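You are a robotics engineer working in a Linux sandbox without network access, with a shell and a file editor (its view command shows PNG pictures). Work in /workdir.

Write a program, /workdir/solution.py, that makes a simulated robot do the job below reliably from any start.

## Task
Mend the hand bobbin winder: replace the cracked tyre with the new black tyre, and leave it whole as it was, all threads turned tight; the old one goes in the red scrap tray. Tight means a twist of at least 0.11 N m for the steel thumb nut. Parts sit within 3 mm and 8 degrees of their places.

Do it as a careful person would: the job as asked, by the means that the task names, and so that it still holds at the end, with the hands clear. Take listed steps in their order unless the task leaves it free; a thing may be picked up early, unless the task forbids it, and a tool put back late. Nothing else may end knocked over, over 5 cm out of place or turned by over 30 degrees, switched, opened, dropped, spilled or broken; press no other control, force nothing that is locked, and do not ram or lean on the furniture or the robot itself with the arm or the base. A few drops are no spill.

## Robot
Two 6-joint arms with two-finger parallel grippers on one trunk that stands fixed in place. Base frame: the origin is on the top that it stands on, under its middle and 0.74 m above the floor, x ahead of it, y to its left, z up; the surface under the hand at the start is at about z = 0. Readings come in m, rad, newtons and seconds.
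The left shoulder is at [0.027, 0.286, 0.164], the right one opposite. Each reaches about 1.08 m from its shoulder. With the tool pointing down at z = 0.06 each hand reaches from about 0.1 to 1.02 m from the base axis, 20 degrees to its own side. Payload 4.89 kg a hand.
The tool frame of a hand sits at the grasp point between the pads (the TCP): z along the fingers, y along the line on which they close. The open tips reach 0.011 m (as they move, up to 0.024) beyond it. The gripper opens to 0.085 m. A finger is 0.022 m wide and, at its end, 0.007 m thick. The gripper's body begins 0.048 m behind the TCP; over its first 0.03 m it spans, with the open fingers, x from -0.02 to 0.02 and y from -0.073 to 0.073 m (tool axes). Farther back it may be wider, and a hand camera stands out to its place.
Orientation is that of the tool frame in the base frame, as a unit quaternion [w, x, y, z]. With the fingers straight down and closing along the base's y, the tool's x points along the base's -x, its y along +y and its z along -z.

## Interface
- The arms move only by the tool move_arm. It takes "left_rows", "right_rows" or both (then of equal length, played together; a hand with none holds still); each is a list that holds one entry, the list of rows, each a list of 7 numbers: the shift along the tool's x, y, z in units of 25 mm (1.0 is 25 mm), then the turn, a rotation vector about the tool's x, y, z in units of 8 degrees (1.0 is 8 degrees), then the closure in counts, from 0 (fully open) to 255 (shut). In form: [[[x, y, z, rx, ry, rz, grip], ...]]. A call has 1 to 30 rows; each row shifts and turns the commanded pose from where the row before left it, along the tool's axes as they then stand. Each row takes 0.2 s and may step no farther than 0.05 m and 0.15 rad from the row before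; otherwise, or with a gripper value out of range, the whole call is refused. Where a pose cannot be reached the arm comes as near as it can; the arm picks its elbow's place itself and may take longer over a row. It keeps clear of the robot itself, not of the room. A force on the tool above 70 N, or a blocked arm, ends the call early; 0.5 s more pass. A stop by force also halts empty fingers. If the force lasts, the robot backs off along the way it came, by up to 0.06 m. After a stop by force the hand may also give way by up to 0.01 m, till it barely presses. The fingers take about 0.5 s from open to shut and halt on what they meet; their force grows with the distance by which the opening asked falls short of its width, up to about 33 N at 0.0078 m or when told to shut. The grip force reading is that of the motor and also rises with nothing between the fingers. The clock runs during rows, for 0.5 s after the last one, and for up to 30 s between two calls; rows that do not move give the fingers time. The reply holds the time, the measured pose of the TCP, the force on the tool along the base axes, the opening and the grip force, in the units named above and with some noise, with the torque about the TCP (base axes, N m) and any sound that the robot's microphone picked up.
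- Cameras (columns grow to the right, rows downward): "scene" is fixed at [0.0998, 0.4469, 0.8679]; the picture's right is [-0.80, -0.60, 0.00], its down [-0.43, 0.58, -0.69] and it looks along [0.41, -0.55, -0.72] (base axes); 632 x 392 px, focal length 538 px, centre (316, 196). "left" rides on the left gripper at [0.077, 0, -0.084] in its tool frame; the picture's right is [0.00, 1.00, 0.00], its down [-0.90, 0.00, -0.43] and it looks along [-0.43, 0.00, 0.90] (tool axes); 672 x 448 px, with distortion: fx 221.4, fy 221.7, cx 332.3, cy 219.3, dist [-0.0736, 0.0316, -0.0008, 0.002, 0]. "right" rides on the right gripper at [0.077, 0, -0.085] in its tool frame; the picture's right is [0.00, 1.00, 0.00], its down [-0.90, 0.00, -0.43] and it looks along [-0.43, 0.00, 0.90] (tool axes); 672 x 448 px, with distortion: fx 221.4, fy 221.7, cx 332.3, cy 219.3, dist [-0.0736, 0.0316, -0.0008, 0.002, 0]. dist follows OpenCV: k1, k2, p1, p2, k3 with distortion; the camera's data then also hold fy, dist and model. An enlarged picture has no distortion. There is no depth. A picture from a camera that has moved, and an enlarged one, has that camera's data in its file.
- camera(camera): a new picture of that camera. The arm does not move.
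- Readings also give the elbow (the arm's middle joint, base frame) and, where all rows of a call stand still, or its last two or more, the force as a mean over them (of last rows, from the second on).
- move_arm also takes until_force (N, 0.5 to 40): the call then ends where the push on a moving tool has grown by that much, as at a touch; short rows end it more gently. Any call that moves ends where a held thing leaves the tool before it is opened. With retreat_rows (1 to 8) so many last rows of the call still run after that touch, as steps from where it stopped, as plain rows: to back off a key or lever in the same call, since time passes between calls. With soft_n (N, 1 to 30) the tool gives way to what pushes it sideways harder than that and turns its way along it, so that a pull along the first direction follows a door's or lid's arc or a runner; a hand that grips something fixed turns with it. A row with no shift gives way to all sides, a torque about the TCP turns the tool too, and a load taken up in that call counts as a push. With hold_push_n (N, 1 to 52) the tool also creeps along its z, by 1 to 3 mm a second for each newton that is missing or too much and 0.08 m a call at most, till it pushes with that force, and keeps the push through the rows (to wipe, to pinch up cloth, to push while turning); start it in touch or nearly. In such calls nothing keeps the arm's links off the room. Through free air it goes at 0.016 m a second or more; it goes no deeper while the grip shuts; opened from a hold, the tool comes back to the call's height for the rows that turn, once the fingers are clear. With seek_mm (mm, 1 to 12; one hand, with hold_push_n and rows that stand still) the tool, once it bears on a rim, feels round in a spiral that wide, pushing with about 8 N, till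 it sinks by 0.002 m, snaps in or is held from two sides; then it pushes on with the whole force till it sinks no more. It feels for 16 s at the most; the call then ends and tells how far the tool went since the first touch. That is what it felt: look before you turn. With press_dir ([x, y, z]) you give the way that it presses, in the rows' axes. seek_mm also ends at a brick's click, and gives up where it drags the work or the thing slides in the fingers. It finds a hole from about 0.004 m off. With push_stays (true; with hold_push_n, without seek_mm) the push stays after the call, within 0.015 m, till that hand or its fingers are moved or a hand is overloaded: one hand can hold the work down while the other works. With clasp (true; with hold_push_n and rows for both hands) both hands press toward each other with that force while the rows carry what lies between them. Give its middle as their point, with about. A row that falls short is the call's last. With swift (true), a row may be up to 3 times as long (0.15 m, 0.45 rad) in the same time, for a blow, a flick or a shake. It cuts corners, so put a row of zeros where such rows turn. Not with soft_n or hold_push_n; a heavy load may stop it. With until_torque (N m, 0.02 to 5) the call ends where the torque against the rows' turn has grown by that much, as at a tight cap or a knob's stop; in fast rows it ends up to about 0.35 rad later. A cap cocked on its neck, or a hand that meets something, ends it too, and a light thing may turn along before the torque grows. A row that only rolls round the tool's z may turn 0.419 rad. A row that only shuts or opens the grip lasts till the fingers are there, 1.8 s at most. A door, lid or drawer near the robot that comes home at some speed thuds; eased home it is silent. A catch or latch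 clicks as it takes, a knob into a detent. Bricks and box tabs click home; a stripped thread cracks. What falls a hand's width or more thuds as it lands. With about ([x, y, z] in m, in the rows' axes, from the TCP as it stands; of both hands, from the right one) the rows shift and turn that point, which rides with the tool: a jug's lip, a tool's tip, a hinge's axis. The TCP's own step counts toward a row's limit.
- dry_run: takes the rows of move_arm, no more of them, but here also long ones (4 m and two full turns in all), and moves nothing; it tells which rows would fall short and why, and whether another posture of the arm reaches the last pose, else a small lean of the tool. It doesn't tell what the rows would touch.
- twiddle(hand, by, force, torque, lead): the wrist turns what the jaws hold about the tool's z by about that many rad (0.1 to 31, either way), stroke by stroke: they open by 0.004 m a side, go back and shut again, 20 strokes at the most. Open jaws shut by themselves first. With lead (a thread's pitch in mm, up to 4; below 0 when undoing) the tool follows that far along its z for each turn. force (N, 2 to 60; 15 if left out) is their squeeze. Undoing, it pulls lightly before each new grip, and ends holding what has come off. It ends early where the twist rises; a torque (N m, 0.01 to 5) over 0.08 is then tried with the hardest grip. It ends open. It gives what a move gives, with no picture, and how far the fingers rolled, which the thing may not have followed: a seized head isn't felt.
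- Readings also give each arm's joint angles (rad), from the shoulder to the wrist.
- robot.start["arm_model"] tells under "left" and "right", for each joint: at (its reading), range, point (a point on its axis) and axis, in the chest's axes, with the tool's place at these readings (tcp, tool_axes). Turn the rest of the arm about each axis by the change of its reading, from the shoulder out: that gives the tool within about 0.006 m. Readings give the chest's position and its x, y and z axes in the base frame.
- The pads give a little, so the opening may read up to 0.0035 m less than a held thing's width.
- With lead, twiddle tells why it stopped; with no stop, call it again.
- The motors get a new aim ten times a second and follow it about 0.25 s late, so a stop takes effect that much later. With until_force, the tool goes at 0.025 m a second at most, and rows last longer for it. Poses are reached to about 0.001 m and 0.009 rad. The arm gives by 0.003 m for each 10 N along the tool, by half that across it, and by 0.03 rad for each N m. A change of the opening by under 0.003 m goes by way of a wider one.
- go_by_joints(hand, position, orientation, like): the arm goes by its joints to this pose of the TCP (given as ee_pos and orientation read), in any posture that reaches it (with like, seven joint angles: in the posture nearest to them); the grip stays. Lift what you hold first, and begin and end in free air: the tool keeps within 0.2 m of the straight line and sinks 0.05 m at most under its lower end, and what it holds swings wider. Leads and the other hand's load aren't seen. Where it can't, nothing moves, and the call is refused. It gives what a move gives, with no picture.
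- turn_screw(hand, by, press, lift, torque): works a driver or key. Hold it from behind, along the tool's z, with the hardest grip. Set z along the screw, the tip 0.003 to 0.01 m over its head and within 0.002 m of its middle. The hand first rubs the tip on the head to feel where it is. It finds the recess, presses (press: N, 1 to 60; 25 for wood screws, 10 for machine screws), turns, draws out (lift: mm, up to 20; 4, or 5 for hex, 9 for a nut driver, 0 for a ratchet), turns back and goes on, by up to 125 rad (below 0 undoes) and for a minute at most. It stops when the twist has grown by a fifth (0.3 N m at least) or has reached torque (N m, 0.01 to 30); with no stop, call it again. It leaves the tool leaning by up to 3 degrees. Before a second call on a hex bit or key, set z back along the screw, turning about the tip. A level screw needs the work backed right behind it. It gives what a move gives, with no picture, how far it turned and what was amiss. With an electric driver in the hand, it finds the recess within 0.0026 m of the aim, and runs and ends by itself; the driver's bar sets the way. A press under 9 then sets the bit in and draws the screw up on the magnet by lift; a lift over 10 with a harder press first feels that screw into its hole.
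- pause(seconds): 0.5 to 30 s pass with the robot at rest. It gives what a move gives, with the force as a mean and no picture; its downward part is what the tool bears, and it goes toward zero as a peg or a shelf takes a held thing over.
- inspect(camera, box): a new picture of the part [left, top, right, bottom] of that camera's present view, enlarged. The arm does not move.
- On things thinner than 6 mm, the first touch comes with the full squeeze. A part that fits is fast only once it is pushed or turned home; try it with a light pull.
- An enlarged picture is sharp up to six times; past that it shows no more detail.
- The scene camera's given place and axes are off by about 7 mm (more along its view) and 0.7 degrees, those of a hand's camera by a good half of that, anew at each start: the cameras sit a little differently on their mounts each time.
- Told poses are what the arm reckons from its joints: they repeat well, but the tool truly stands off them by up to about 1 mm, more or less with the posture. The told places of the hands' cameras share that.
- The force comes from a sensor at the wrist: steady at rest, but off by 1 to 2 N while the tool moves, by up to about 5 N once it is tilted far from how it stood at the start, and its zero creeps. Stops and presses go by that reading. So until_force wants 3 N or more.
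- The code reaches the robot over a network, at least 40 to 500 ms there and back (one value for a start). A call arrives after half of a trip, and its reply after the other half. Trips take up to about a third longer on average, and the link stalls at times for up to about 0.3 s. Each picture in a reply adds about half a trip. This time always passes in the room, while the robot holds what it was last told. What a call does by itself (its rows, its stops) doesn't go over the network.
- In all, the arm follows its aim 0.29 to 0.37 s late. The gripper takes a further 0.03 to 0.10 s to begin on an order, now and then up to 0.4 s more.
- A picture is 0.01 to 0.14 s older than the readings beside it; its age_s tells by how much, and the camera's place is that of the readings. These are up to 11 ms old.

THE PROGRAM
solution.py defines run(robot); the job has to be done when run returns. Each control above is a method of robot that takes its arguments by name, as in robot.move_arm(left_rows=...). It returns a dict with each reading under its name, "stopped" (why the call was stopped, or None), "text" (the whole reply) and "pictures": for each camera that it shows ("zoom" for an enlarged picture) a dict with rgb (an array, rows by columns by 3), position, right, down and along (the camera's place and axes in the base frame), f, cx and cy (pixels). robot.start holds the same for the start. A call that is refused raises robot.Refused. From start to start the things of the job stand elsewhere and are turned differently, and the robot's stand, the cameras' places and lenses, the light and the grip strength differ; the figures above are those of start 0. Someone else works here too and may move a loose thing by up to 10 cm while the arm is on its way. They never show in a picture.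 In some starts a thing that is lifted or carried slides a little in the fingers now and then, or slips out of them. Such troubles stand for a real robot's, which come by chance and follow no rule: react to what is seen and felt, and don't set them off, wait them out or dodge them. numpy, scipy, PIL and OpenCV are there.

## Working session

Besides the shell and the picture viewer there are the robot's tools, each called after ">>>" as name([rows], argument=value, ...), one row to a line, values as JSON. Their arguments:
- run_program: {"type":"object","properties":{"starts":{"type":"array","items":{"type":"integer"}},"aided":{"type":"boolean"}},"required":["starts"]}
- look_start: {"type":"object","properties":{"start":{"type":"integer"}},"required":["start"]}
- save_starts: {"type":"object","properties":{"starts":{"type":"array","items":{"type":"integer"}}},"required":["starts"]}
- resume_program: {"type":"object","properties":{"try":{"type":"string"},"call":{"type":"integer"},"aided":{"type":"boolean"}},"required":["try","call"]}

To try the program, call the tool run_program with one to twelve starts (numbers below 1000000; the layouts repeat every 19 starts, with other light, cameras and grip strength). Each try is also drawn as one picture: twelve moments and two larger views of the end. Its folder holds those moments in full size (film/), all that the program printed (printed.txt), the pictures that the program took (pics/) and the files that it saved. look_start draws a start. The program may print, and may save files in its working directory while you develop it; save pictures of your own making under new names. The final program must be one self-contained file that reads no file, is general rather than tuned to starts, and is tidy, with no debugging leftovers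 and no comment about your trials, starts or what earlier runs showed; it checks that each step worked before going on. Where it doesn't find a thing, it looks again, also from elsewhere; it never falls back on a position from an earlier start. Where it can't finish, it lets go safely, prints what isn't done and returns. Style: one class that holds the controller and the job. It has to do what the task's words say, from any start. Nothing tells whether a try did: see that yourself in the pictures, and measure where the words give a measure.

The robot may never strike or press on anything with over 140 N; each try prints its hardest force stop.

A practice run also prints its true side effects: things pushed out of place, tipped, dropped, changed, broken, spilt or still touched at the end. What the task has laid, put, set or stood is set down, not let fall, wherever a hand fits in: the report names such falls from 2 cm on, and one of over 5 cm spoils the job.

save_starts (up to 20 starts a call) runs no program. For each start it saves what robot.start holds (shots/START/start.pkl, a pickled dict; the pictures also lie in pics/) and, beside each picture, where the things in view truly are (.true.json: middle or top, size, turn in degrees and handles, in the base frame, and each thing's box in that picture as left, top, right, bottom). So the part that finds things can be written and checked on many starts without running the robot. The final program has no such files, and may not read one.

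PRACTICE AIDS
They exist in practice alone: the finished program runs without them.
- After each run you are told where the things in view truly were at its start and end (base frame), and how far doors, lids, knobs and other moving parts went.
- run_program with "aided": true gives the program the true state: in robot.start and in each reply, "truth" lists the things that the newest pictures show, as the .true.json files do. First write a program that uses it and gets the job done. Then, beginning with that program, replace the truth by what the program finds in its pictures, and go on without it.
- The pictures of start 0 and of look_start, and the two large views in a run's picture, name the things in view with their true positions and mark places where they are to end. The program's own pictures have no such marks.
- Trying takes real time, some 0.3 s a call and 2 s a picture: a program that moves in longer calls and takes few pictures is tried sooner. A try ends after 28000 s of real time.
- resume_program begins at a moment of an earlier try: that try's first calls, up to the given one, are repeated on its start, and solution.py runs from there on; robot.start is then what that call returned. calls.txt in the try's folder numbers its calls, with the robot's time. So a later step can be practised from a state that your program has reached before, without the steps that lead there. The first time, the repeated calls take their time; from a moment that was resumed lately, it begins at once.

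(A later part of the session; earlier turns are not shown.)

>>> run_program(starts=[100,101,102,103,104,105,106,107,108,109], aided=false)

```text
start 100: the program ran to its end; ended at 694 s after 210 calls; force stops 0; side effects: none; picture: runs/024_start100/film.png
truly, at the start (base frame, m): drive wheel middle [0.223, 0.03, 0.054], turned -90.0 degrees; black tyre middle [0.246, -0.126, 0.014], turned -88.0 degrees; brass flange middle [0.223, -0.036, 0.05], turned -90.0 degrees; teal bobbin middle [0.223, -0.036, 0.059], turned -90.0 degrees; axle cap middle [0.223, 0.03, 0.058], turned -90.0 degrees; steel thumb nut middle [0.223, -0.036, 0.073], turned -90.0 degrees; cracked tyre middle [0.223, -0.037, 0.04], turned -90.0 degrees; scrap top [0.243, 0.24, 0.013], turned -90.0 degrees; hand winder leaflet middle [0.491, 0.0, 0.133], turned -90.0 degrees; hand winder base middle [0.223, 0.0, 0.043], turned -90.0 degrees; cream project board middle [0.223, 0.0, 0.005], turned -90.0 degrees; red scrap tray middle [0.243, 0.24, 0.02], turned -90.0 degrees
truly, at the end (base frame, m): drive wheel middle [0.222, 0.028, 0.054], turned -91.0 degrees; black tyre middle [0.221, -0.038, 0.04], turned -93.0 degrees; brass flange middle [0.221, -0.038, 0.05], turned -91.0 degrees; teal bobbin middle [0.221, -0.038, 0.059], turned -117.0 degrees; axle cap middle [0.222, 0.028, 0.058], turned -91.0 degrees; steel thumb nut middle [0.221, -0.038, 0.073], turned -107.0 degrees; cracked tyre middle [0.242, 0.239, 0.018], turned -87.0 degrees; scrap top [0.243, 0.24, 0.013], turned -90.0 degrees; hand winder base middle [0.221, -0.002, 0.043], turned -91.0 degrees; cream project board middle [0.223, 0.0, 0.005], turned -90.0 degrees; hand winder leaflet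 middle [0.491, 0.0, 0.133], turned -90.0 degrees; red scrap tray middle [0.243, 0.24, 0.02], turned -90.0 degrees
The winder is mended.

start 101: the program ran to its end; ended at 686 s after 212 calls; force stops 0; side effects: none; picture: runs/024_start101/film.png
truly, at the start (base frame, m): drive wheel middle [0.273, 0.03, 0.054], turned -90.0 degrees; black tyre middle [0.221, -0.2, 0.014], turned -56.0 degrees; brass flange middle [0.273, -0.036, 0.05], turned -90.0 degrees; teal bobbin middle [0.273, -0.036, 0.059], turned -90.0 degrees; axle cap middle [0.273, 0.03, 0.058], turned -90.0 degrees; steel thumb nut middle [0.273, -0.036, 0.073], turned -90.0 degrees; cracked tyre middle [0.273, -0.037, 0.04], turned -90.0 degrees; scrap top [0.293, 0.24, 0.013], turned -90.0 degrees; hand winder leaflet middle [0.541, 0.0, 0.133], turned -90.0 degrees; red scrap tray middle [0.293, 0.24, 0.02], turned -90.0 degrees; yellow baby t-shirt middle [0.326, 0.504, 0.032], its own corners (two of the hem, then the upper outer ends) [[0.379, 0.538, 0.002], [0.343, 0.513, 0.002], [0.251, 0.553, 0.006], [0.372, 0.414, 0.001]], the middle of its top edge [0.25, 0.456, 0.008], 24% lying open; hand winder base middle [0.273, 0.0, 0.043], turned -90.0 degrees; cream project board middle [0.273, 0.0, 0.005], turned -90.0 degrees; pink baby t-shirt middle [0.327, -0.497, 0.033], its own corners (two of the hem, then the upper outer ends) [[0.361, -0.473, 0.007], [0.377, -0.539, 0.002], [0.363, -0.559, 0.001], [0.259, -0.442, 0.001]], the middle of its top edge [0.347, -0.535, 0.041], 21% lying open
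truly, at the end (base frame, m): drive wheel middle [0.272, 0.029, 0.054], turned -91.0 degrees; black tyre middle [0.271, -0.038, 0.04], turned -62.0 degrees; brass flange middle [0.271, -0.037, 0.05], turned -90.0 degrees; teal bobbin middle [0.272, -0.038, 0.059], turned -92.0 degrees; axle cap middle [0.272, 0.029, 0.058], turned -91.0 degrees; steel thumb nut middle [0.271, -0.038, 0.073], turned -88.0 degrees; cracked tyre middle [0.292, 0.241, 0.018], turned -91.0 degrees; scrap top [0.293, 0.24, 0.013], turned -90.0 degrees; hand winder base middle [0.272, -0.001, 0.043], turned -91.0 degrees; cream project board middle [0.273, 0.0, 0.005], turned -90.0 degrees; hand winder leaflet middle [0.541, 0.0, 0.133], turned -90.0 degrees; red scrap tray middle [0.293, 0.24, 0.02], turned -90.0 degrees
The winder is mended.

start 102: the program ran to its end; ended at 781 s after 238 calls; force stops 0; side effects: none; picture: runs/024_start102/film.png
truly, at the start (base frame, m): drive wheel middle [0.373, -0.07, 0.054], turned -90.0 degrees; black tyre middle [0.472, -0.142, 0.014], turned 23.0 degrees; brass flange middle [0.373, -0.136, 0.05], turned -90.0 degrees; teal bobbin middle [0.373, -0.136, 0.059], turned -90.0 degrees; axle cap middle [0.373, -0.07, 0.058], turned -90.0 degrees; steel thumb nut middle [0.373, -0.136, 0.073], turned -90.0 degrees; cracked tyre middle [0.373, -0.136, 0.04], turned -90.0 degrees; scrap top [0.393, 0.14, 0.013], turned -90.0 degrees; hand winder leaflet middle [0.648, -0.117, 0.133], turned -89.0 degrees; red scrap tray middle [0.393, 0.14, 0.02], turned -90.0 degrees; pink baby t-shirt middle [0.427, -0.596, 0.033], its own corners (two of the hem, then the upper outer ends) [[0.462, -0.573, 0.007], [0.478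, -0.638, 0.002], [0.463, -0.659, 0.001], [0.359, -0.542, 0.001]], the middle of its top edge [0.447, -0.634, 0.041], 21% lying open; yellow baby t-shirt middle [0.426, 0.405, 0.032], its own corners (two of the hem, then the upper outer ends) [[0.478, 0.438, 0.002], [0.443, 0.413, 0.002], [0.35, 0.453, 0.006], [0.471, 0.314, 0.001]], the middle of its top edge [0.35, 0.356, 0.008], 24% lying open; hand winder base middle [0.373, -0.1, 0.043], turned -90.0 degrees; cream project board middle [0.373, -0.1, 0.005], turned -90.0 degrees
truly, at the end (base frame, m): drive wheel middle [0.372, -0.071, 0.054], turned -91.0 degrees; black tyre middle [0.371, -0.137, 0.04], turned -4.0 degrees; brass flange middle [0.372, -0.137, 0.05], turned -90.0 degrees; teal bobbin middle [0.372, -0.137, 0.059], turned -92.0 degrees; axle cap middle [0.372, -0.071, 0.058], turned -91.0 degrees; steel thumb nut middle [0.371, -0.137, 0.073], turned -104.0 degrees; cracked tyre middle [0.392, 0.14, 0.018], turned -93.0 degrees; scrap top [0.393, 0.14, 0.013], turned -90.0 degrees; hand winder base middle [0.372, -0.101, 0.043], turned -91.0 degrees; cream project board middle [0.373, -0.1, 0.005], turned -90.0 degrees; hand winder leaflet middle [0.648, -0.117, 0.133], turned -89.0 degrees; red scrap tray middle [0.393, 0.14, 0.02], turned -90.0 degrees
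The winder is mended.

start 103: the program ran to its end; ended at 754 s after 219 calls; force stops 0; side effects: none; picture: runs/024_start103/film.png
truly, at the start (base frame, m): drive wheel middle [0.323, 0.03, 0.054], turned -90.0 degrees; black tyre middle [0.22, -0.129, 0.014], turned -164.0 degrees; brass flange middle [0.323, -0.036, 0.05], turned -90.0 degrees; teal bobbin middle [0.323, -0.036, 0.059], turned -90.0 degrees; axle cap middle [0.323, 0.03, 0.058], turned -90.0 degrees; steel thumb nut middle [0.323, -0.036, 0.073], turned -90.0 degrees; cracked tyre middle [0.323, -0.037, 0.04], turned -90.0 degrees; scrap top [0.343, 0.24, 0.013], turned -90.0 degrees; hand winder leaflet middle [0.599, -0.036, 0.133], turned -89.0 degrees; red scrap tray middle [0.343, 0.24, 0.02], turned -90.0 degrees; pink baby t-shirt middle [0.377, -0.497, 0.033], its own corners (two of the hem, then the upper outer ends) [[0.411, -0.473, 0.007], [0.427, -0.539, 0.002], [0.413, -0.559, 0.001], [0.309, -0.442, 0.001]], the middle of its top edge [0.397, -0.535, 0.041], 21% lying open; hand winder base middle [0.323, 0.0, 0.043], turned -90.0 degrees; cream project board middle [0.323, 0.0, 0.005], turned -90.0 degrees; yellow baby t-shirt middle [0.376, 0.504, 0.032], its own corners (two of the hem, then the upper outer ends) [[0.429, 0.538, 0.002], [0.393, 0.513, 0.002], [0.301, 0.553, 0.006], [0.422, 0.414, 0.001]], the middle of its top edge [0.3, 0.456, 0.008], 24% lying open
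truly, at the end (base frame, m): drive wheel middle [0.323, 0.029, 0.054], turned -91.0 degrees; black tyre middle [0.322, -0.038, 0.04], turned 141.0 degrees; brass flange middle [0.322, -0.037, 0.05], turned -161.0 degrees; teal bobbin middle [0.322, -0.037, 0.059], turned -126.0 degrees; axle cap middle [0.323, 0.029, 0.058], turned -91.0 degrees; steel thumb nut middle [0.322, -0.037, 0.073], turned -96.0 degrees; cracked tyre middle [0.343, 0.241, 0.018], turned -95.0 degrees; scrap top [0.343, 0.24, 0.013], turned -90.0 degrees; hand winder base middle [0.322, -0.001, 0.043], turned -91.0 degrees; cream project board middle [0.323, 0.0, 0.005], turned -90.0 degrees; hand winder leaflet middle [0.599, -0.036, 0.133], turned -89.0 degrees; red scrap tray middle [0.343, 0.24, 0.02], turned -90.0 degrees
The winder is mended.

start 104: the program ran to its end; ended at 752 s after 249 calls; force stops 0; side effects: none; picture: runs/024_start104/film.png
truly, at the start (base frame, m): drive wheel middle [0.273, 0.03, 0.054], turned -90.0 degrees; black tyre middle [0.195, -0.272, 0.014], turned 45.0 degrees; brass flange middle [0.273, -0.036, 0.05], turned -90.0 degrees; teal bobbin middle [0.273, -0.036, 0.059], turned -90.0 degrees; axle cap middle [0.273, 0.03, 0.058], turned -90.0 degrees; steel thumb nut middle [0.273, -0.036, 0.073], turned -90.0 degrees; cracked tyre middle [0.273, -0.037, 0.04], turned -90.0 degrees; scrap top [0.293, 0.24, 0.013], turned -90.0 degrees; hand winder leaflet middle [0.541, 0.0, 0.133], turned -90.0 degrees; red scrap tray middle [0.293, 0.24, 0.02], turned -90.0 degrees; pink baby t-shirt middle [0.327, -0.497, 0.033], its own corners (two of the hem, then the upper outer ends) [[0.361, -0.473, 0.007], [0.377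, -0.539, 0.002], [0.363, -0.559, 0.001], [0.259, -0.442, 0.001]], the middle of its top edge [0.347, -0.535, 0.041], 21% lying open; hand winder base middle [0.273, 0.0, 0.043], turned -90.0 degrees; cream project board middle [0.273, 0.0, 0.005], turned -90.0 degrees; yellow baby t-shirt middle [0.326, 0.504, 0.032], its own corners (two of the hem, then the upper outer ends) [[0.379, 0.538, 0.002], [0.343, 0.513, 0.002], [0.251, 0.553, 0.006], [0.372, 0.414, 0.001]], the middle of its top edge [0.25, 0.456, 0.008], 24% lying open
truly, at the end (base frame, m): drive wheel middle [0.273, 0.029, 0.054], turned -90.0 degrees; black tyre middle [0.272, -0.037, 0.04], turned 49.0 degrees; brass flange middle [0.273, -0.037, 0.05], turned -90.0 degrees; teal bobbin middle [0.273, -0.037, 0.059], turned -91.0 degrees; axle cap middle [0.273, 0.029, 0.058], turned -90.0 degrees; steel thumb nut middle [0.272, -0.037, 0.073], turned -90.0 degrees; cracked tyre middle [0.294, 0.24, 0.018], turned -91.0 degrees; scrap top [0.293, 0.24, 0.013], turned -90.0 degrees; hand winder base middle [0.273, -0.001, 0.043], turned -90.0 degrees; cream project board middle [0.273, 0.0, 0.005], turned -90.0 degrees; hand winder leaflet middle [0.541, 0.0, 0.133], turned -90.0 degrees; red scrap tray middle [0.293, 0.24, 0.02], turned -90.0 degrees
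The winder is mended.

start 105: the program ran to its end; ended at 748 s after 223 calls; force stops 0; side effects: none; picture: runs/024_start105/film.png
truly, at the start (base frame, m): drive wheel middle [0.273, 0.03, 0.054], turned -90.0 degrees; black tyre middle [0.362, -0.041, 0.014], turned 101.0 degrees; brass flange middle [0.273, -0.036, 0.05], turned -90.0 degrees; teal bobbin middle [0.273, -0.036, 0.059], turned -90.0 degrees; axle cap middle [0.273, 0.03, 0.058], turned -90.0 degrees; steel thumb nut middle [0.273, -0.036, 0.073], turned -90.0 degrees; cracked tyre middle [0.273, -0.037, 0.04], turned -90.0 degrees; scrap top [0.293, 0.24, 0.013], turned -90.0 degrees; hand winder leaflet middle [0.541, 0.0, 0.133], turned -90.0 degrees; red scrap tray middle [0.293, 0.24, 0.02], turned -90.0 degrees; hand winder base middle [0.273, 0.0, 0.043], turned -90.0 degrees; cream project board middle [0.273, 0.0, 0.005], turned -90.0 degrees; yellow baby t-shirt middle [0.326, 0.504, 0.032], its own corners (two of the hem, then the upper outer ends) [[0.379, 0.538, 0.002], [0.343, 0.513, 0.002], [0.251, 0.553, 0.006], [0.372, 0.414, 0.001]], the middle of its top edge [0.25, 0.456, 0.008], 24% lying open
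truly, at the end (base frame, m): drive wheel middle [0.272, 0.029, 0.054], turned -91.0 degrees; black tyre middle [0.271, -0.037, 0.04], turned 175.0 degrees; brass flange middle [0.271, -0.038, 0.05], turned -21.0 degrees; teal bobbin middle [0.271, -0.038, 0.059], turned -98.0 degrees; axle cap middle [0.272, 0.029, 0.058], turned -91.0 degrees; steel thumb nut middle [0.271, -0.037, 0.073], turned -95.0 degrees; cracked tyre middle [0.293, 0.239, 0.018], turned -90.0 degrees; scrap top [0.293, 0.24, 0.013], turned -90.0 degrees; hand winder base middle [0.272, -0.001, 0.043], turned -91.0 degrees; cream project board middle [0.273, 0.0, 0.005], turned -90.0 degrees; hand winder leaflet middle [0.541, 0.0, 0.133], turned -90.0 degrees; red scrap tray middle [0.293, 0.24, 0.02], turned -90.0 degrees
The winder is mended.

start 106: the program ran to its end; ended at 641 s after 210 calls; force stops 0; side effects: none; picture: runs/024_start106/film.png
truly, at the start (base frame, m): drive wheel middle [0.373, -0.07, 0.054], turned -90.0 degrees; black tyre middle [0.47, -0.047, 0.014], turned 136.0 degrees; brass flange middle [0.373, -0.136, 0.05], turned -90.0 degrees; teal bobbin middle [0.373, -0.136, 0.059], turned -90.0 degrees; axle cap middle [0.373, -0.07, 0.058], turned -90.0 degrees; steel thumb nut middle [0.373, -0.136, 0.073], turned -90.0 degrees; cracked tyre middle [0.373, -0.137, 0.04], turned -90.0 degrees; scrap top [0.393, 0.14, 0.013], turned -90.0 degrees; hand winder leaflet middle [0.646, -0.037, 0.133], turned -89.0 degrees; red scrap tray middle [0.393, 0.14, 0.02], turned -90.0 degrees; hand winder base middle [0.373, -0.1, 0.043], turned -90.0 degrees; cream project board middle [0.373, -0.1, 0.005], turned -90.0 degrees; yellow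 baby t-shirt middle [0.426, 0.404, 0.032], its own corners (two of the hem, then the upper outer ends) [[0.479, 0.438, 0.002], [0.443, 0.413, 0.002], [0.351, 0.453, 0.006], [0.472, 0.314, 0.001]], the middle of its top edge [0.35, 0.356, 0.008], 24% lying open
truly, at the end (base frame, m): drive wheel middle [0.372, -0.071, 0.054], turned -91.0 degrees; black tyre middle [0.371, -0.137, 0.04], turned -171.0 degrees; brass flange middle [0.371, -0.137, 0.05], turned -91.0 degrees; teal bobbin middle [0.371, -0.138, 0.059], turned -91.0 degrees; axle cap middle [0.372, -0.071, 0.058], turned -91.0 degrees; steel thumb nut middle [0.371, -0.138, 0.073], turned -84.0 degrees; cracked tyre middle [0.394, 0.14, 0.018], turned -93.0 degrees; scrap top [0.393, 0.14, 0.013], turned -90.0 degrees; hand winder base middle [0.372, -0.101, 0.043], turned -91.0 degrees; cream project board middle [0.373, -0.1, 0.005], turned -90.0 degrees; hand winder leaflet middle [0.646, -0.037, 0.133], turned -89.0 degrees; red scrap tray middle [0.393, 0.14, 0.02], turned -90.0 degrees
The winder is mended.

start 107: the program ran to its end; ended at 807 s after 239 calls; force stops 0; side effects: none; picture: runs/024_start107/film.png
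truly, at the start (base frame, m): drive wheel middle [0.323, 0.03, 0.054], turned -90.0 degrees; brass flange middle [0.323, -0.036, 0.05], turned -90.0 degrees; teal bobbin middle [0.323, -0.036, 0.059], turned -90.0 degrees; axle cap middle [0.323, 0.03, 0.058], turned -90.0 degrees; steel thumb nut middle [0.323, -0.036, 0.073], turned -90.0 degrees; cracked tyre middle [0.323, -0.037, 0.04], turned -90.0 degrees; scrap top [0.343, 0.24, 0.013], turned -90.0 degrees; hand winder leaflet middle [0.591, 0.0, 0.133], turned -90.0 degrees; hand winder base middle [0.323, 0.0, 0.043], turned -90.0 degrees; cream project board middle [0.323, 0.0, 0.005], turned -90.0 degrees; red scrap tray middle [0.343, 0.24, 0.02], turned -90.0 degrees; pink baby t-shirt middle [0.377, -0.497, 0.033], its own corners (two of the hem, then the upper outer ends) [[0.411, -0.473, 0.007], [0.427, -0.539, 0.002], [0.413, -0.559, 0.001], [0.309, -0.442, 0.001]], the middle of its top edge [0.397, -0.535, 0.041], 21% lying open
truly, at the end (base frame, m): drive wheel middle [0.322, 0.029, 0.054], turned -91.0 degrees; black tyre middle [0.321, -0.038, 0.04], turned 67.0 degrees; brass flange middle [0.321, -0.038, 0.05], turned -176.0 degrees; teal bobbin middle [0.321, -0.038, 0.059], turned -92.0 degrees; axle cap middle [0.322, 0.029, 0.058], turned -91.0 degrees; steel thumb nut middle [0.321, -0.038, 0.073], turned -87.0 degrees; cracked tyre middle [0.342, 0.24, 0.018], turned -94.0 degrees; scrap top [0.343, 0.24, 0.013], turned -90.0 degrees; hand winder base middle [0.321, -0.001, 0.043], turned -91.0 degrees; cream project board middle [0.323, 0.0, 0.005], turned -90.0 degrees; hand winder leaflet middle [0.591, 0.0, 0.133], turned -90.0 degrees; red scrap tray middle [0.343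, 0.24, 0.02], turned -90.0 degrees
The winder is mended.

start 108: the program ran to its end; ended at 695 s after 209 calls; force stops 0; side effects: none; picture: runs/024_start108/film.png
truly, at the start (base frame, m): drive wheel middle [0.323, -0.02, 0.054], turned -90.0 degrees; black tyre middle [0.307, -0.204, 0.014], turned 66.0 degrees; brass flange middle [0.323, -0.086, 0.05], turned -90.0 degrees; teal bobbin middle [0.323, -0.086, 0.059], turned -90.0 degrees; axle cap middle [0.323, -0.02, 0.058], turned -90.0 degrees; steel thumb nut middle [0.323, -0.086, 0.073], turned -90.0 degrees; cracked tyre middle [0.323, -0.086, 0.04], turned -90.0 degrees; scrap top [0.343, 0.19, 0.013], turned -90.0 degrees; hand winder leaflet middle [0.591, -0.05, 0.133], turned -90.0 degrees; red scrap tray middle [0.343, 0.19, 0.02], turned -90.0 degrees; pink baby t-shirt middle [0.377, -0.546, 0.033], its own corners (two of the hem, then the upper outer ends) [[0.412, -0.523, 0.007], [0.427, -0.588, 0.002], [0.413, -0.609, 0.001], [0.309, -0.492, 0.001]], the middle of its top edge [0.397, -0.584, 0.041], 21% lying open; hand winder base middle [0.323, -0.05, 0.043], turned -90.0 degrees
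truly, at the end (base frame, m): drive wheel middle [0.322, -0.021, 0.054], turned -91.0 degrees; black tyre middle [0.322, -0.087, 0.04], turned 68.0 degrees; brass flange middle [0.321, -0.087, 0.05], turned -91.0 degrees; teal bobbin middle [0.321, -0.087, 0.059], turned -91.0 degrees; axle cap middle [0.322, -0.021, 0.058], turned -91.0 degrees; steel thumb nut middle [0.321, -0.087, 0.073], turned -89.0 degrees; cracked tyre middle [0.342, 0.189, 0.018], turned -86.0 degrees; scrap top [0.343, 0.19, 0.013], turned -90.0 degrees; hand winder base middle [0.322, -0.051, 0.043], turned -91.0 degrees; cream project board middle [0.323, -0.05, 0.005], turned -90.0 degrees; hand winder leaflet middle [0.591, -0.05, 0.133], turned -90.0 degrees; red scrap tray middle [0.343, 0.19, 0.02], turned -90.0 degrees
The winder is mended.

start 109: the program ran to its end; ended at 669 s after 210 calls; force stops 0; side effects: none; picture: runs/024_start109/film.png
truly, at the start (base frame, m): drive wheel middle [0.323, -0.02, 0.054], turned -90.0 degrees; black tyre middle [0.272, -0.221, 0.014], turned 50.0 degrees; brass flange middle [0.323, -0.086, 0.05], turned -90.0 degrees; teal bobbin middle [0.323, -0.086, 0.059], turned -90.0 degrees; axle cap middle [0.323, -0.02, 0.058], turned -90.0 degrees; steel thumb nut middle [0.323, -0.086, 0.073], turned -90.0 degrees; cracked tyre middle [0.323, -0.087, 0.04], turned -90.0 degrees; scrap top [0.343, 0.19, 0.013], turned -90.0 degrees; hand winder leaflet middle [0.596, -0.047, 0.133], turned -91.0 degrees; pink baby t-shirt middle [0.377, -0.547, 0.033], its own corners (two of the hem, then the upper outer ends) [[0.411, -0.523, 0.007], [0.427, -0.589, 0.002], [0.413, -0.609, 0.001], [0.309, -0.492, 0.001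]], the middle of its top edge [0.397, -0.585, 0.041], 21% lying open; red scrap tray middle [0.343, 0.19, 0.02], turned -90.0 degrees; hand winder base middle [0.323, -0.05, 0.043], turned -90.0 degrees; cream project board middle [0.323, -0.05, 0.005], turned -90.0 degrees
truly, at the end (base frame, m): drive wheel middle [0.323, -0.021, 0.054], turned -91.0 degrees; black tyre middle [0.322, -0.087, 0.04], turned 54.0 degrees; brass flange middle [0.322, -0.087, 0.05], turned -91.0 degrees; teal bobbin middle [0.322, -0.088, 0.059], turned -90.0 degrees; axle cap middle [0.323, -0.021, 0.058], turned -91.0 degrees; steel thumb nut middle [0.322, -0.088, 0.073], turned -95.0 degrees; cracked tyre middle [0.345, 0.188, 0.018], turned -96.0 degrees; scrap top [0.343, 0.19, 0.013], turned -90.0 degrees; hand winder base middle [0.322, -0.051, 0.043], turned -91.0 degrees; cream project board middle [0.323, -0.05, 0.005], turned -90.0 degrees; hand winder leaflet middle [0.596, -0.047, 0.133], turned -91.0 degrees; red scrap tray middle [0.343, 0.19, 0.02], turned -90.0 degrees
The winder is mended.
```

View /workdir/runs/024_start104/film.png

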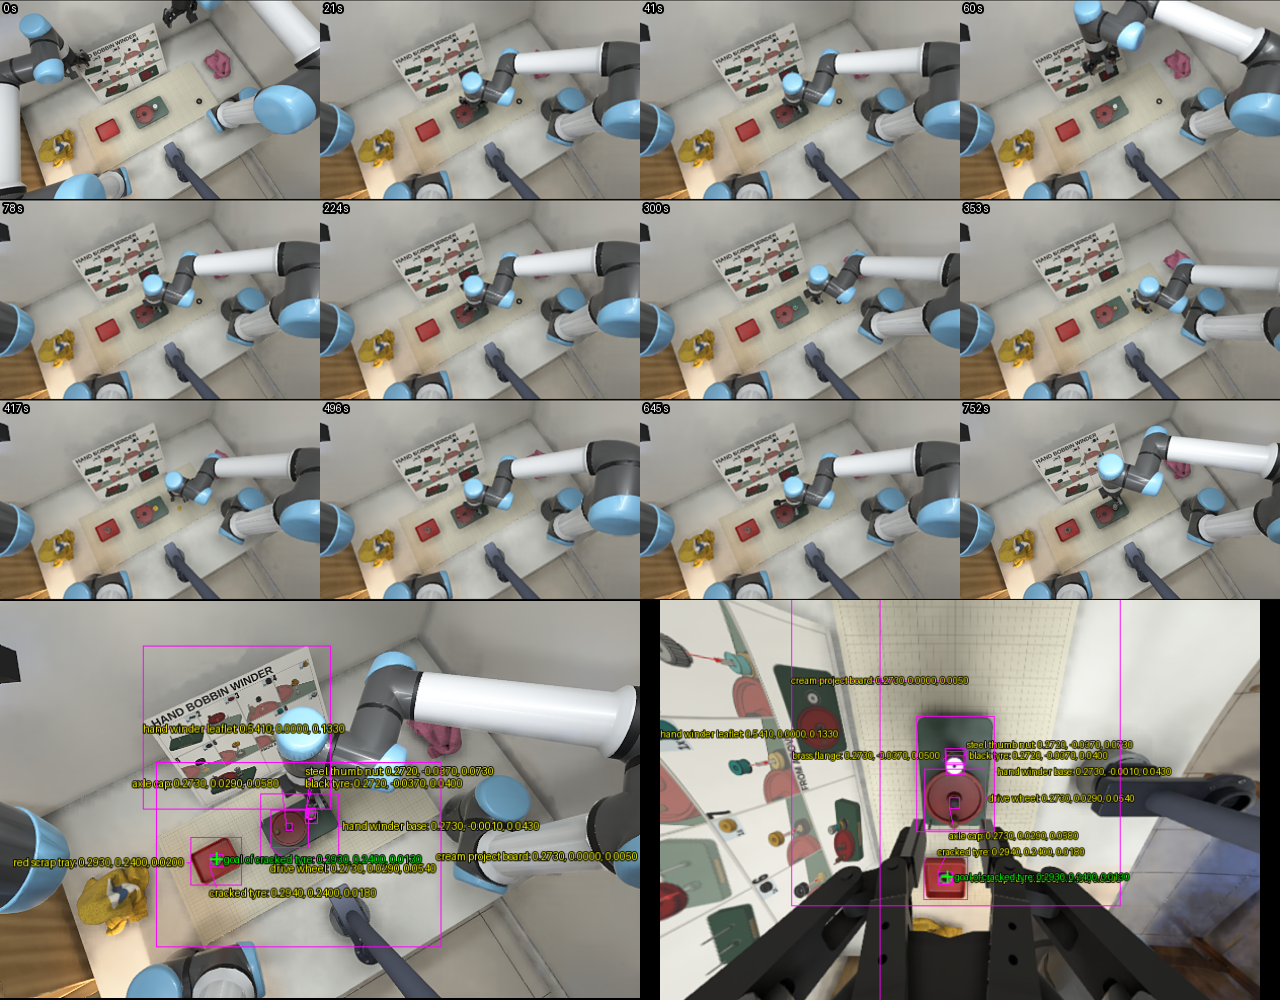

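```bash
cd /workdir; ls runs/024_start104; head -c 1500 runs/024_start104/calls.txt; echo; for s in 100 101 102 103 104 105 106 107 108 109; do echo "== $s: $(wc -l < runs/024_start$s/calls.txt) calls; twiddles $(grep -c twiddle runs/024_start$s/calls.txt); seeks $(grep -c seek_mm runs/024_start$s/calls.txt); dry $(grep -c dry_run runs/024_start$s/calls.txt); inspect $(grep -c inspect runs/024_start$s/calls.txt)"; done
```

```text
calls.txt
film
film.png
pics
printed.txt
solution.py
1 1.6 s move_arm
2 2.9 s move_arm
3 7.4 s move_arm
4 8.7 s move_arm
5 11.6 s move_arm
6 11.8 s camera
7 12.2 s inspect
8 14.2 s move_arm
9 17.7 s move_arm
10 17.9 s inspect
11 21.5 s move_arm
12 21.7 s inspect
13 29.3 s move_arm
14 29.5 s inspect
15 35.6 s move_arm
16 35.8 s inspect
17 38.6 s move_arm
18 38.8 s inspect
19 41.1 s move_arm
20 41.3 s inspect
21 43.7 s move_arm
22 45.2 s move_arm
23 48.6 s move_arm
24 49.9 s move_arm
25 51.5 s move_arm
26 55.0 s move_arm
27 55.2 s inspect
28 56.4 s inspect
29 57.7 s inspect
30 59.2 s dry_run
31 59.4 s dry_run
32 59.6 s dry_run
33 59.8 s dry_run
34 60.0 s dry_run
35 60.2 s dry_run
36 60.4 s dry_run
37 60.6 s dry_run
38 60.8 s dry_run
39 64.5 s move_arm
40 66.0 s move_arm
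41 66.2 s inspect
42 68.0 s move_arm
43 70.9 s move_arm
44 71.1 s inspect
45 72.8 s move_arm
46 74.1 s move_arm
47 77.7 s move_arm
48 79.0 s move_arm
49 80.3 s move_arm
50 80.5 s inspect
51 82.0 s move_arm
52 83.2 s move_arm
53 85.1 s move_arm
54 160.4 s twiddle
55 224.1 s twiddle
56 284.4 s twiddle
57 285.5 s move_arm
58 287.0 s move_arm
59 287.2 s dry_run
60 287.6 s dry_run
61 291.2 s move_arm
62 294.7 s move_arm
63 297.4 s move_arm
64 298.7 s move_arm
65 300.2 s move_arm
66 300.4 s inspect
67 302.1 s move_arm
68 304.0 s move_arm
69 304.2 s inspect
70 305.9 s move_arm
71 307.2 s move_arm
72 309.9 s move_arm
73 311.2 s move_arm
74 313.6 s move_arm
75 313.9 s dry_run
76 314.2 s dry_run
77 316.3 s move_arm
78 320.0 s move_arm
79 322.6 s move_arm
80 323.9 s move_arm
== 100: 210 calls; twiddles 6; seeks 0; dry 12; inspect 35
== 101: 212 calls; twiddles 6; seeks 0; dry 12; inspect 35
== 102: 238 calls; twiddles 6; seeks 0; dry 17; inspect 43
== 103: 219 calls; twiddles 6; seeks 0; dry 13; inspect 36
== 104: 249 calls; twiddles 6; seeks 0; dry 31; inspect 39
== 105: 223 calls; twiddles 6; seeks 0; dry 14; inspect 37
== 106: 210 calls; twiddles 6; seeks 0; dry 12; inspect 35
== 107: 239 calls; twiddles 6; seeks 0; dry 17; inspect 43
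== 108: 209 calls; twiddles 6; seeks 0; dry 12; inspect 35
== 109: 210 calls; twiddles 6; seeks 0; dry 12; inspect 35
```

```bash
cd /workdir; cat mont.py; ls runs/024_start102/pics | grep png | tr '\n' ' '
```

```text
import sys,glob
from PIL import Image,ImageDraw
def mont(files,out,cols=2,scale=1.0,rot=False):
    ims=[Image.open(f).convert('RGB') for f in files]
    w,h=int(672*scale),int(448*scale)
    W=Image.new('RGB',(w*cols,h*((len(ims)+cols-1)//cols)))
    for i,(im,f) in enumerate(zip(ims,files)):
        im.thumbnail((w,h))
        if rot: im=im.rotate(180)
        ImageDraw.Draw(im).text((3,3),f.split('/')[-1],fill=(255,255,0))
        W.paste(im,(w*(i%cols),h*(i//cols)))
    W.save(out)
if __name__=='__main__':
    a=sys.argv[1:]
    mont(a[3:],'pics/m.png',int(a[0]),float(a[1]),a[2]=='r')
000_left.png 000_right.png 000_scene.png 008_right.png 009_zoom.png 013_zoom.png 015_zoom.png 018_zoom.png 021_zoom.png 023_zoom.png 026_zoom.png 035_zoom.png 036_zoom.png 037_zoom.png 042_zoom.png 046_zoom.png 053_zoom.png 074_zoom.png 077_zoom.png 091_zoom.png 095_zoom.png 110_zoom.png 114_zoom.png 122_right.png 129_zoom.png 135_zoom.png 145_zoom.png 149_zoom.png 152_zoom.png 155_zoom.png 159_zoom.png 160_zoom.png 161_zoom.png 165_zoom.png 173_zoom.png 181_zoom.png 186_zoom.png 193_zoom.png 202_zoom.png 206_zoom.png 213_zoom.png 222_zoom.png 226_zoom.png 234_zoom.png 243_zoom.png 249_zoom.png 262_zoom.png 269_zoom.png 
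```

```bash
cd /workdir; python3 mont.py 8 0.36 n $(ls runs/024_start102/pics/*zoom.png | tail -n +8); cp pics/m.png pics/m102.png;  python3 mont.py 8 0.36 n $(ls runs/024_start107/pics/*zoom.png | tail -n +8); cp pics/m.png pics/m107.png; python3 mont.py 8 0.36 n $(ls runs/024_start104/pics/*zoom.png | tail -n +8); cp pics/m.png pics/m104.png
```

```text
(no output)
```

View /workdir/pics/m102.png

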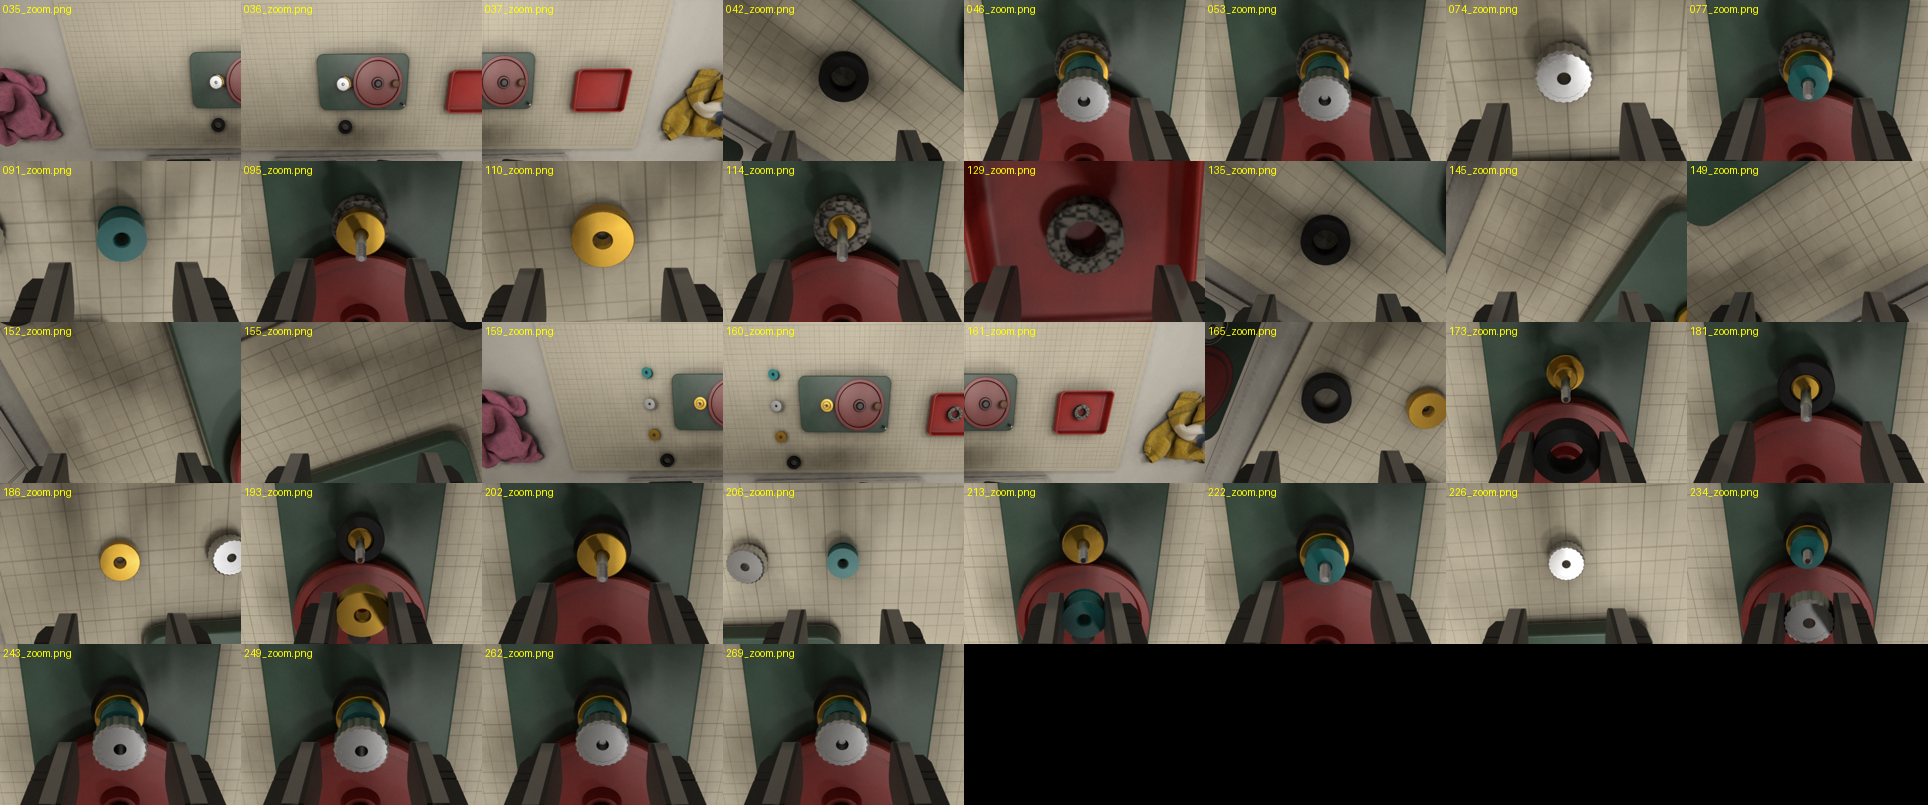

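View /workdir/pics/m107.png

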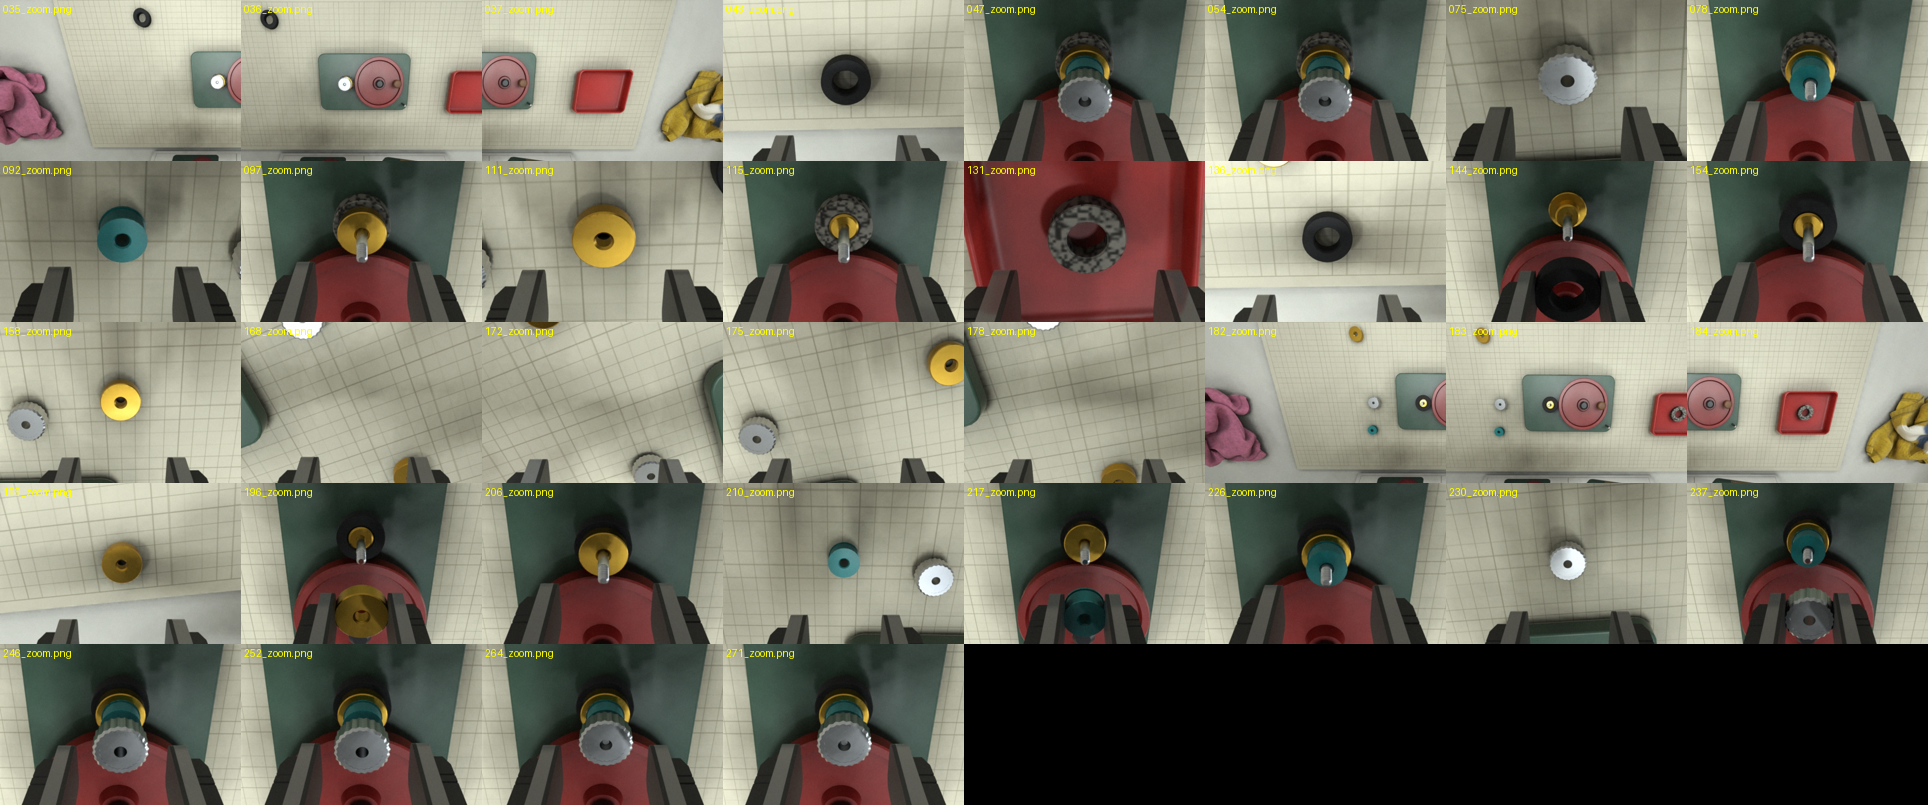

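View /workdir/pics/m104.png

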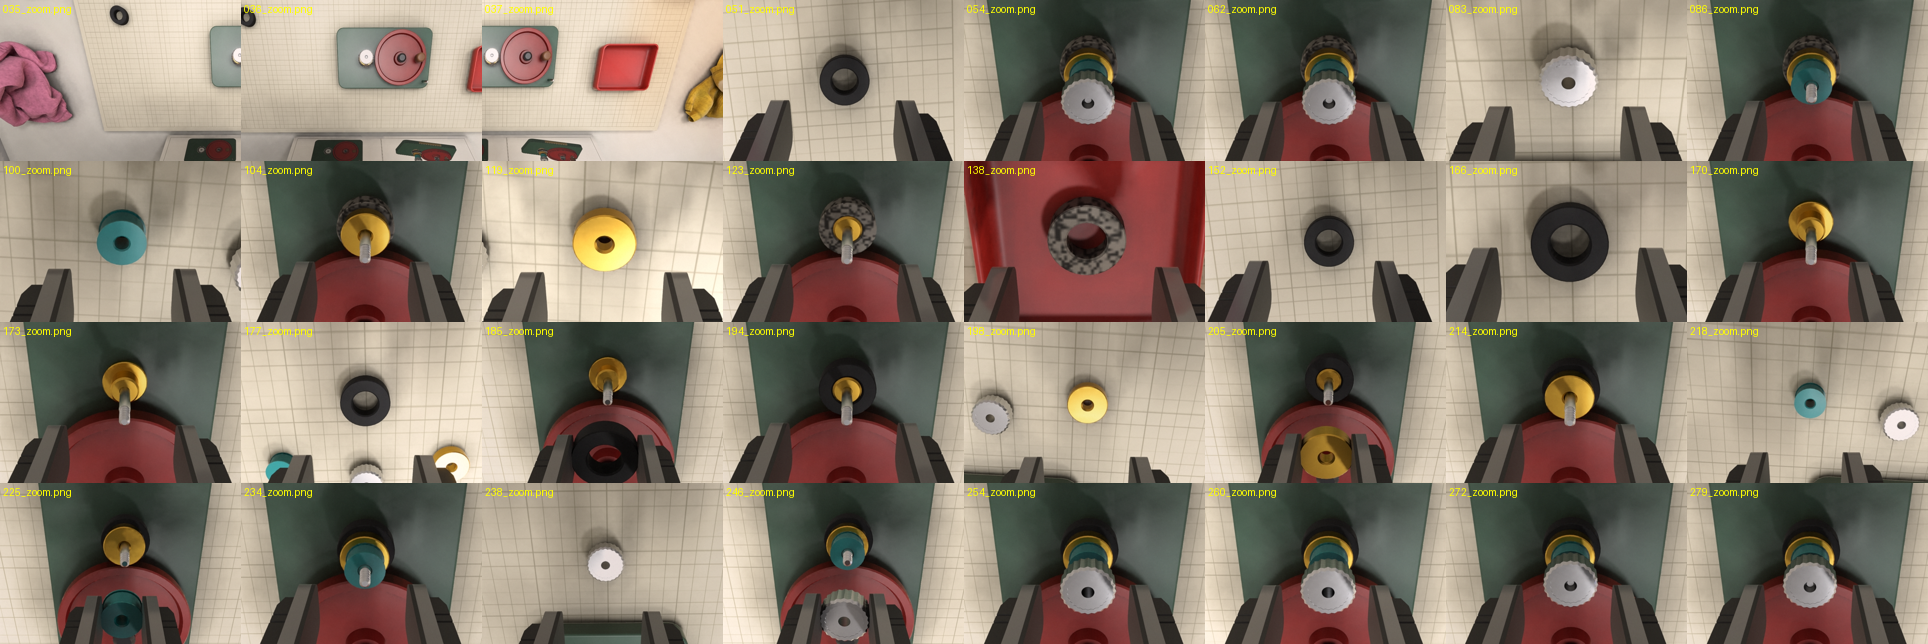

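```bash
cd /workdir; cat devtail.py; grep -n "def in_tray" -A 24 core.py
```

```text
# ======== development only ========
import time as _time, pickle as _pickle, traceback as _tb
np.set_printoptions(precision=4, suppress=True, linewidth=200)
def _fmt(x):
    if isinstance(x, (float, np.floating)): return f"{x:.3f}"
    if isinstance(x, np.ndarray): return str(np.round(x, 4 if np.abs(x).max() < 0.9 else 2).tolist())
    if isinstance(x, (list, tuple)): return "[" + " ".join(_fmt(v) for v in x) + "]"
    return str(x)
INJECT = 0.0
DISTURB = 0.0
class _Spy:
    def __init__(s, robot):
        s._r = robot; s.start = robot.start; s.Refused = robot.Refused; s.f = open("log.txt", "w", buffering=1); s.n = 0; s.t = 0; s.job = None; s.states = {}; s.drops = {}; s.rng = np.random.default_rng(int(robot.start['pictures']['right']['rgb'].sum()) % 100000)
    def __getattr__(s, name):
        def call(**kw):
            s.n += 1
            if name in ("inspect", "camera") and s.job is not None:
                s.states[s.n] = {k: v for k, v in vars(s.job).items() if k not in ("robot", "lens", "overview", "reading", "places", "stack", "grasp") and not callable(v)}
                s.states[s.n] = _pickle.loads(_pickle.dumps(s.states[s.n]))
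                s.states[s.n].update(reading={k: v for k, v in s.job.reading.items() if k not in ("pictures", "truth", "arm_model")}, places={p.name: t for p, t in s.job.places.items()}, stack=[p.name for p in s.job.stack], grasp=s.job.grasp and dict(vars(s.job.grasp), part=s.job.grasp.part.name))
            J = s.job
            if INJECT and name == "move_arm" and list(kw) == ["right_rows"] and J.holds() and not J.grasp.awry and J.tcp[2] > J.carry_z - 0.005:
                rows = [list(r) for r in kw["right_rows"][0]]; nm = J.grasp.part.name
                if np.linalg.norm(np.sum(rows, 0)[:2]) > 0.8 and len(rows) < 22 and s.drops.get(nm, 0) < 2 and s.rng.random() < INJECT:
                    s.drops[nm] = s.drops.get(nm, 0) + 1; k = int(s.rng.integers(len(rows)))
                    rows += [[0] * 6 + [255] for _ in range(6)]
                    for r in rows[k:k + 3]: r[6] = 120
                    kw["right_rows"] = [rows]; s.f.write(f"INJECT {nm} row {k}/{len(rows) - 6}\n")
            r = getattr(s._r, name)(**kw)
            s.t = r.get("time_s", s.t)
            if r.get("pictures") and r.get("truth") is not None: s.truth = r["truth"]
            if "right_ee_pos" in r and name != "dry_run":
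                rows = kw.get("right_rows")
                s.f.write(f"  #{s.n} {name} t={s.t} n={len(rows[0]) if rows else ''} p={r['right_ee_pos']} j7={r['right_joint angles'][6]} F={r['right_ft_force']} Tz={r['right_ft_torque'][2]} gap={r['right_finger_gap']}"
                          + (f" STOP {r['stopped'].replace('the force on the tool changed by as much as was asked; the commanded pose now lies on the row','touch').split(chr(39)+'s line')[0]}" if r["stopped"] else "") + (f" rolled {r.get('fingers rolled')}" if name == "twiddle" else "") + "".join(f" {k}={v}" for k, v in r.items() if "sound" in k or "heard" in k) + "\n")
            elif name == "dry_run":
                s.f.write(f"  #{s.n} dry {r['text'][:100]!r}\n")
            else:
                s.f.write(f"  #{s.n} {name} " + " ".join(f"{t['name'].replace('steel thumb ','').replace('red scrap ','').replace('hand winder ','')}{t['centre']}/{t.get('tilt')}" for t in r.get("truth") or [] if any(k in t["name"] for k in ("nut", "tyre", "flange", "teal", "tray", "base"))) + "\n")
            return r
        return call
def run(robot):
    spy = _Spy(robot)
    WinderRepair.note = lambda self, *a: spy.f.write(f"{spy.t:.0f}s " + " ".join(_fmt(v) for v in a) + "\n")
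    job = WinderRepair(spy); spy.job = job
    left = {"winder": 2, "tray": 1, "part": 2}
    def shift(size=(0.02, 0.1)):
        return spy.rng.uniform(*size) * heading(spy.rng.uniform(0, 7)) * (0.6, 1, 1)
    def hook(name, what, chance):
        plain = getattr(job, name)
        def call(*a):
            kind = what(*a)
            if kind and left[kind] and spy.rng.random() < DISTURB * chance:
                left[kind] -= 1; d = shift(); a = list(a)
                spy.f.write(f"INJECT moved {kind} before {name} {_fmt(d)}\n")
                if kind == "winder": job.spindle = job.spindle + d; job.facing += spy.rng.uniform(-0.3, 0.3)
                if kind == "tray": job.tray.middle = job.tray.middle + d
                if kind == "part": job.places[a[0]] = job.places[a[0]] + d
                if name == "reach_round": a[1] = a[1] + d
            return plain(*a)
        setattr(job, name, call)
    if DISTURB:
        hook("calibrate", lambda: "winder", 0.3)
        hook("check_spindle", lambda p: "winder", 0.08)
        hook("thread_on", lambda p: "winder", 0.15)
        hook("find_tray", lambda: "tray", 0.8)
        hook("find", lambda p: "part" if p in job.places else None, 0.3)
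        hook("reach_round", lambda p, *a: "winder" if p in job.stack else "part" if p in job.places else None, 0.15)
    try:
        job.run()
        if NUT in job.stack and job.check_spindle(NUT) and job.reach_round(NUT, job.spindle):
            job.set_fingers(SHUT); job.reading = spy.pause(seconds=1); zero = job.reading["right_ft_torque"][2]; out = []
            for _ in range(9):
                job.play([[0, 0, 0, 0, 0, -0.1, SHUT]] + [[0] * 6 + [SHUT]] * 2); out.append(round(abs(job.reading["right_ft_torque"][2] - zero), 2))
            print("undoing twist", out); job.open_to(0.04); job.withdraw()
    except Exception:
        print(_tb.format_exc()[-900:]); spy.f.write(_tb.format_exc())
    _pickle.dump(spy.states, open("states.pkl", "wb"))
1089:    def in_tray(self, part):
1090-        """Whether the part was last seen on the tray's floor."""
1091-        room = (np.array(TRAY_SIZE) - part.width) / 2
1092-        return np.all(offsets(self.tray, self.places[part]) < room)
1093-
1094-    def find_tray(self):
1095-        """Look at the tray from close by, and survey the table if it is not where it was."""
1096-        self.travel(at_height(self.tray.middle + 0.055 * heading(0.0), self.carry_z), 0.0)
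1097-        if not self.spot_tray(self.look()) and self.survey() is None:
1098-            raise RuntimeError("the tray was not found again")
1099-
1100-    def scrap(self, part):
1101-        for _ in range(TRIES):
1102-            if self.fetch(part):
1103-                self.find_tray()
1104-                spot = at_height(self.tray.middle, self.board_z + TRAY_FLOOR)
1105-                if self.holds() and self.set_down(spot) and self.in_tray(part):
1106-                    return
1107-        raise RuntimeError(f"the {part.name} could not be laid in the tray")
1108-
1109-    def see_in_hand(self, view):
1110-        """The held part's offset from the TCP, or None if it has slid or tipped in the fingers."""
1111-        tcp, axes = self.pose()
1112-        expected = tcp + axes @ self.grasp.top
1113-        found = []
```

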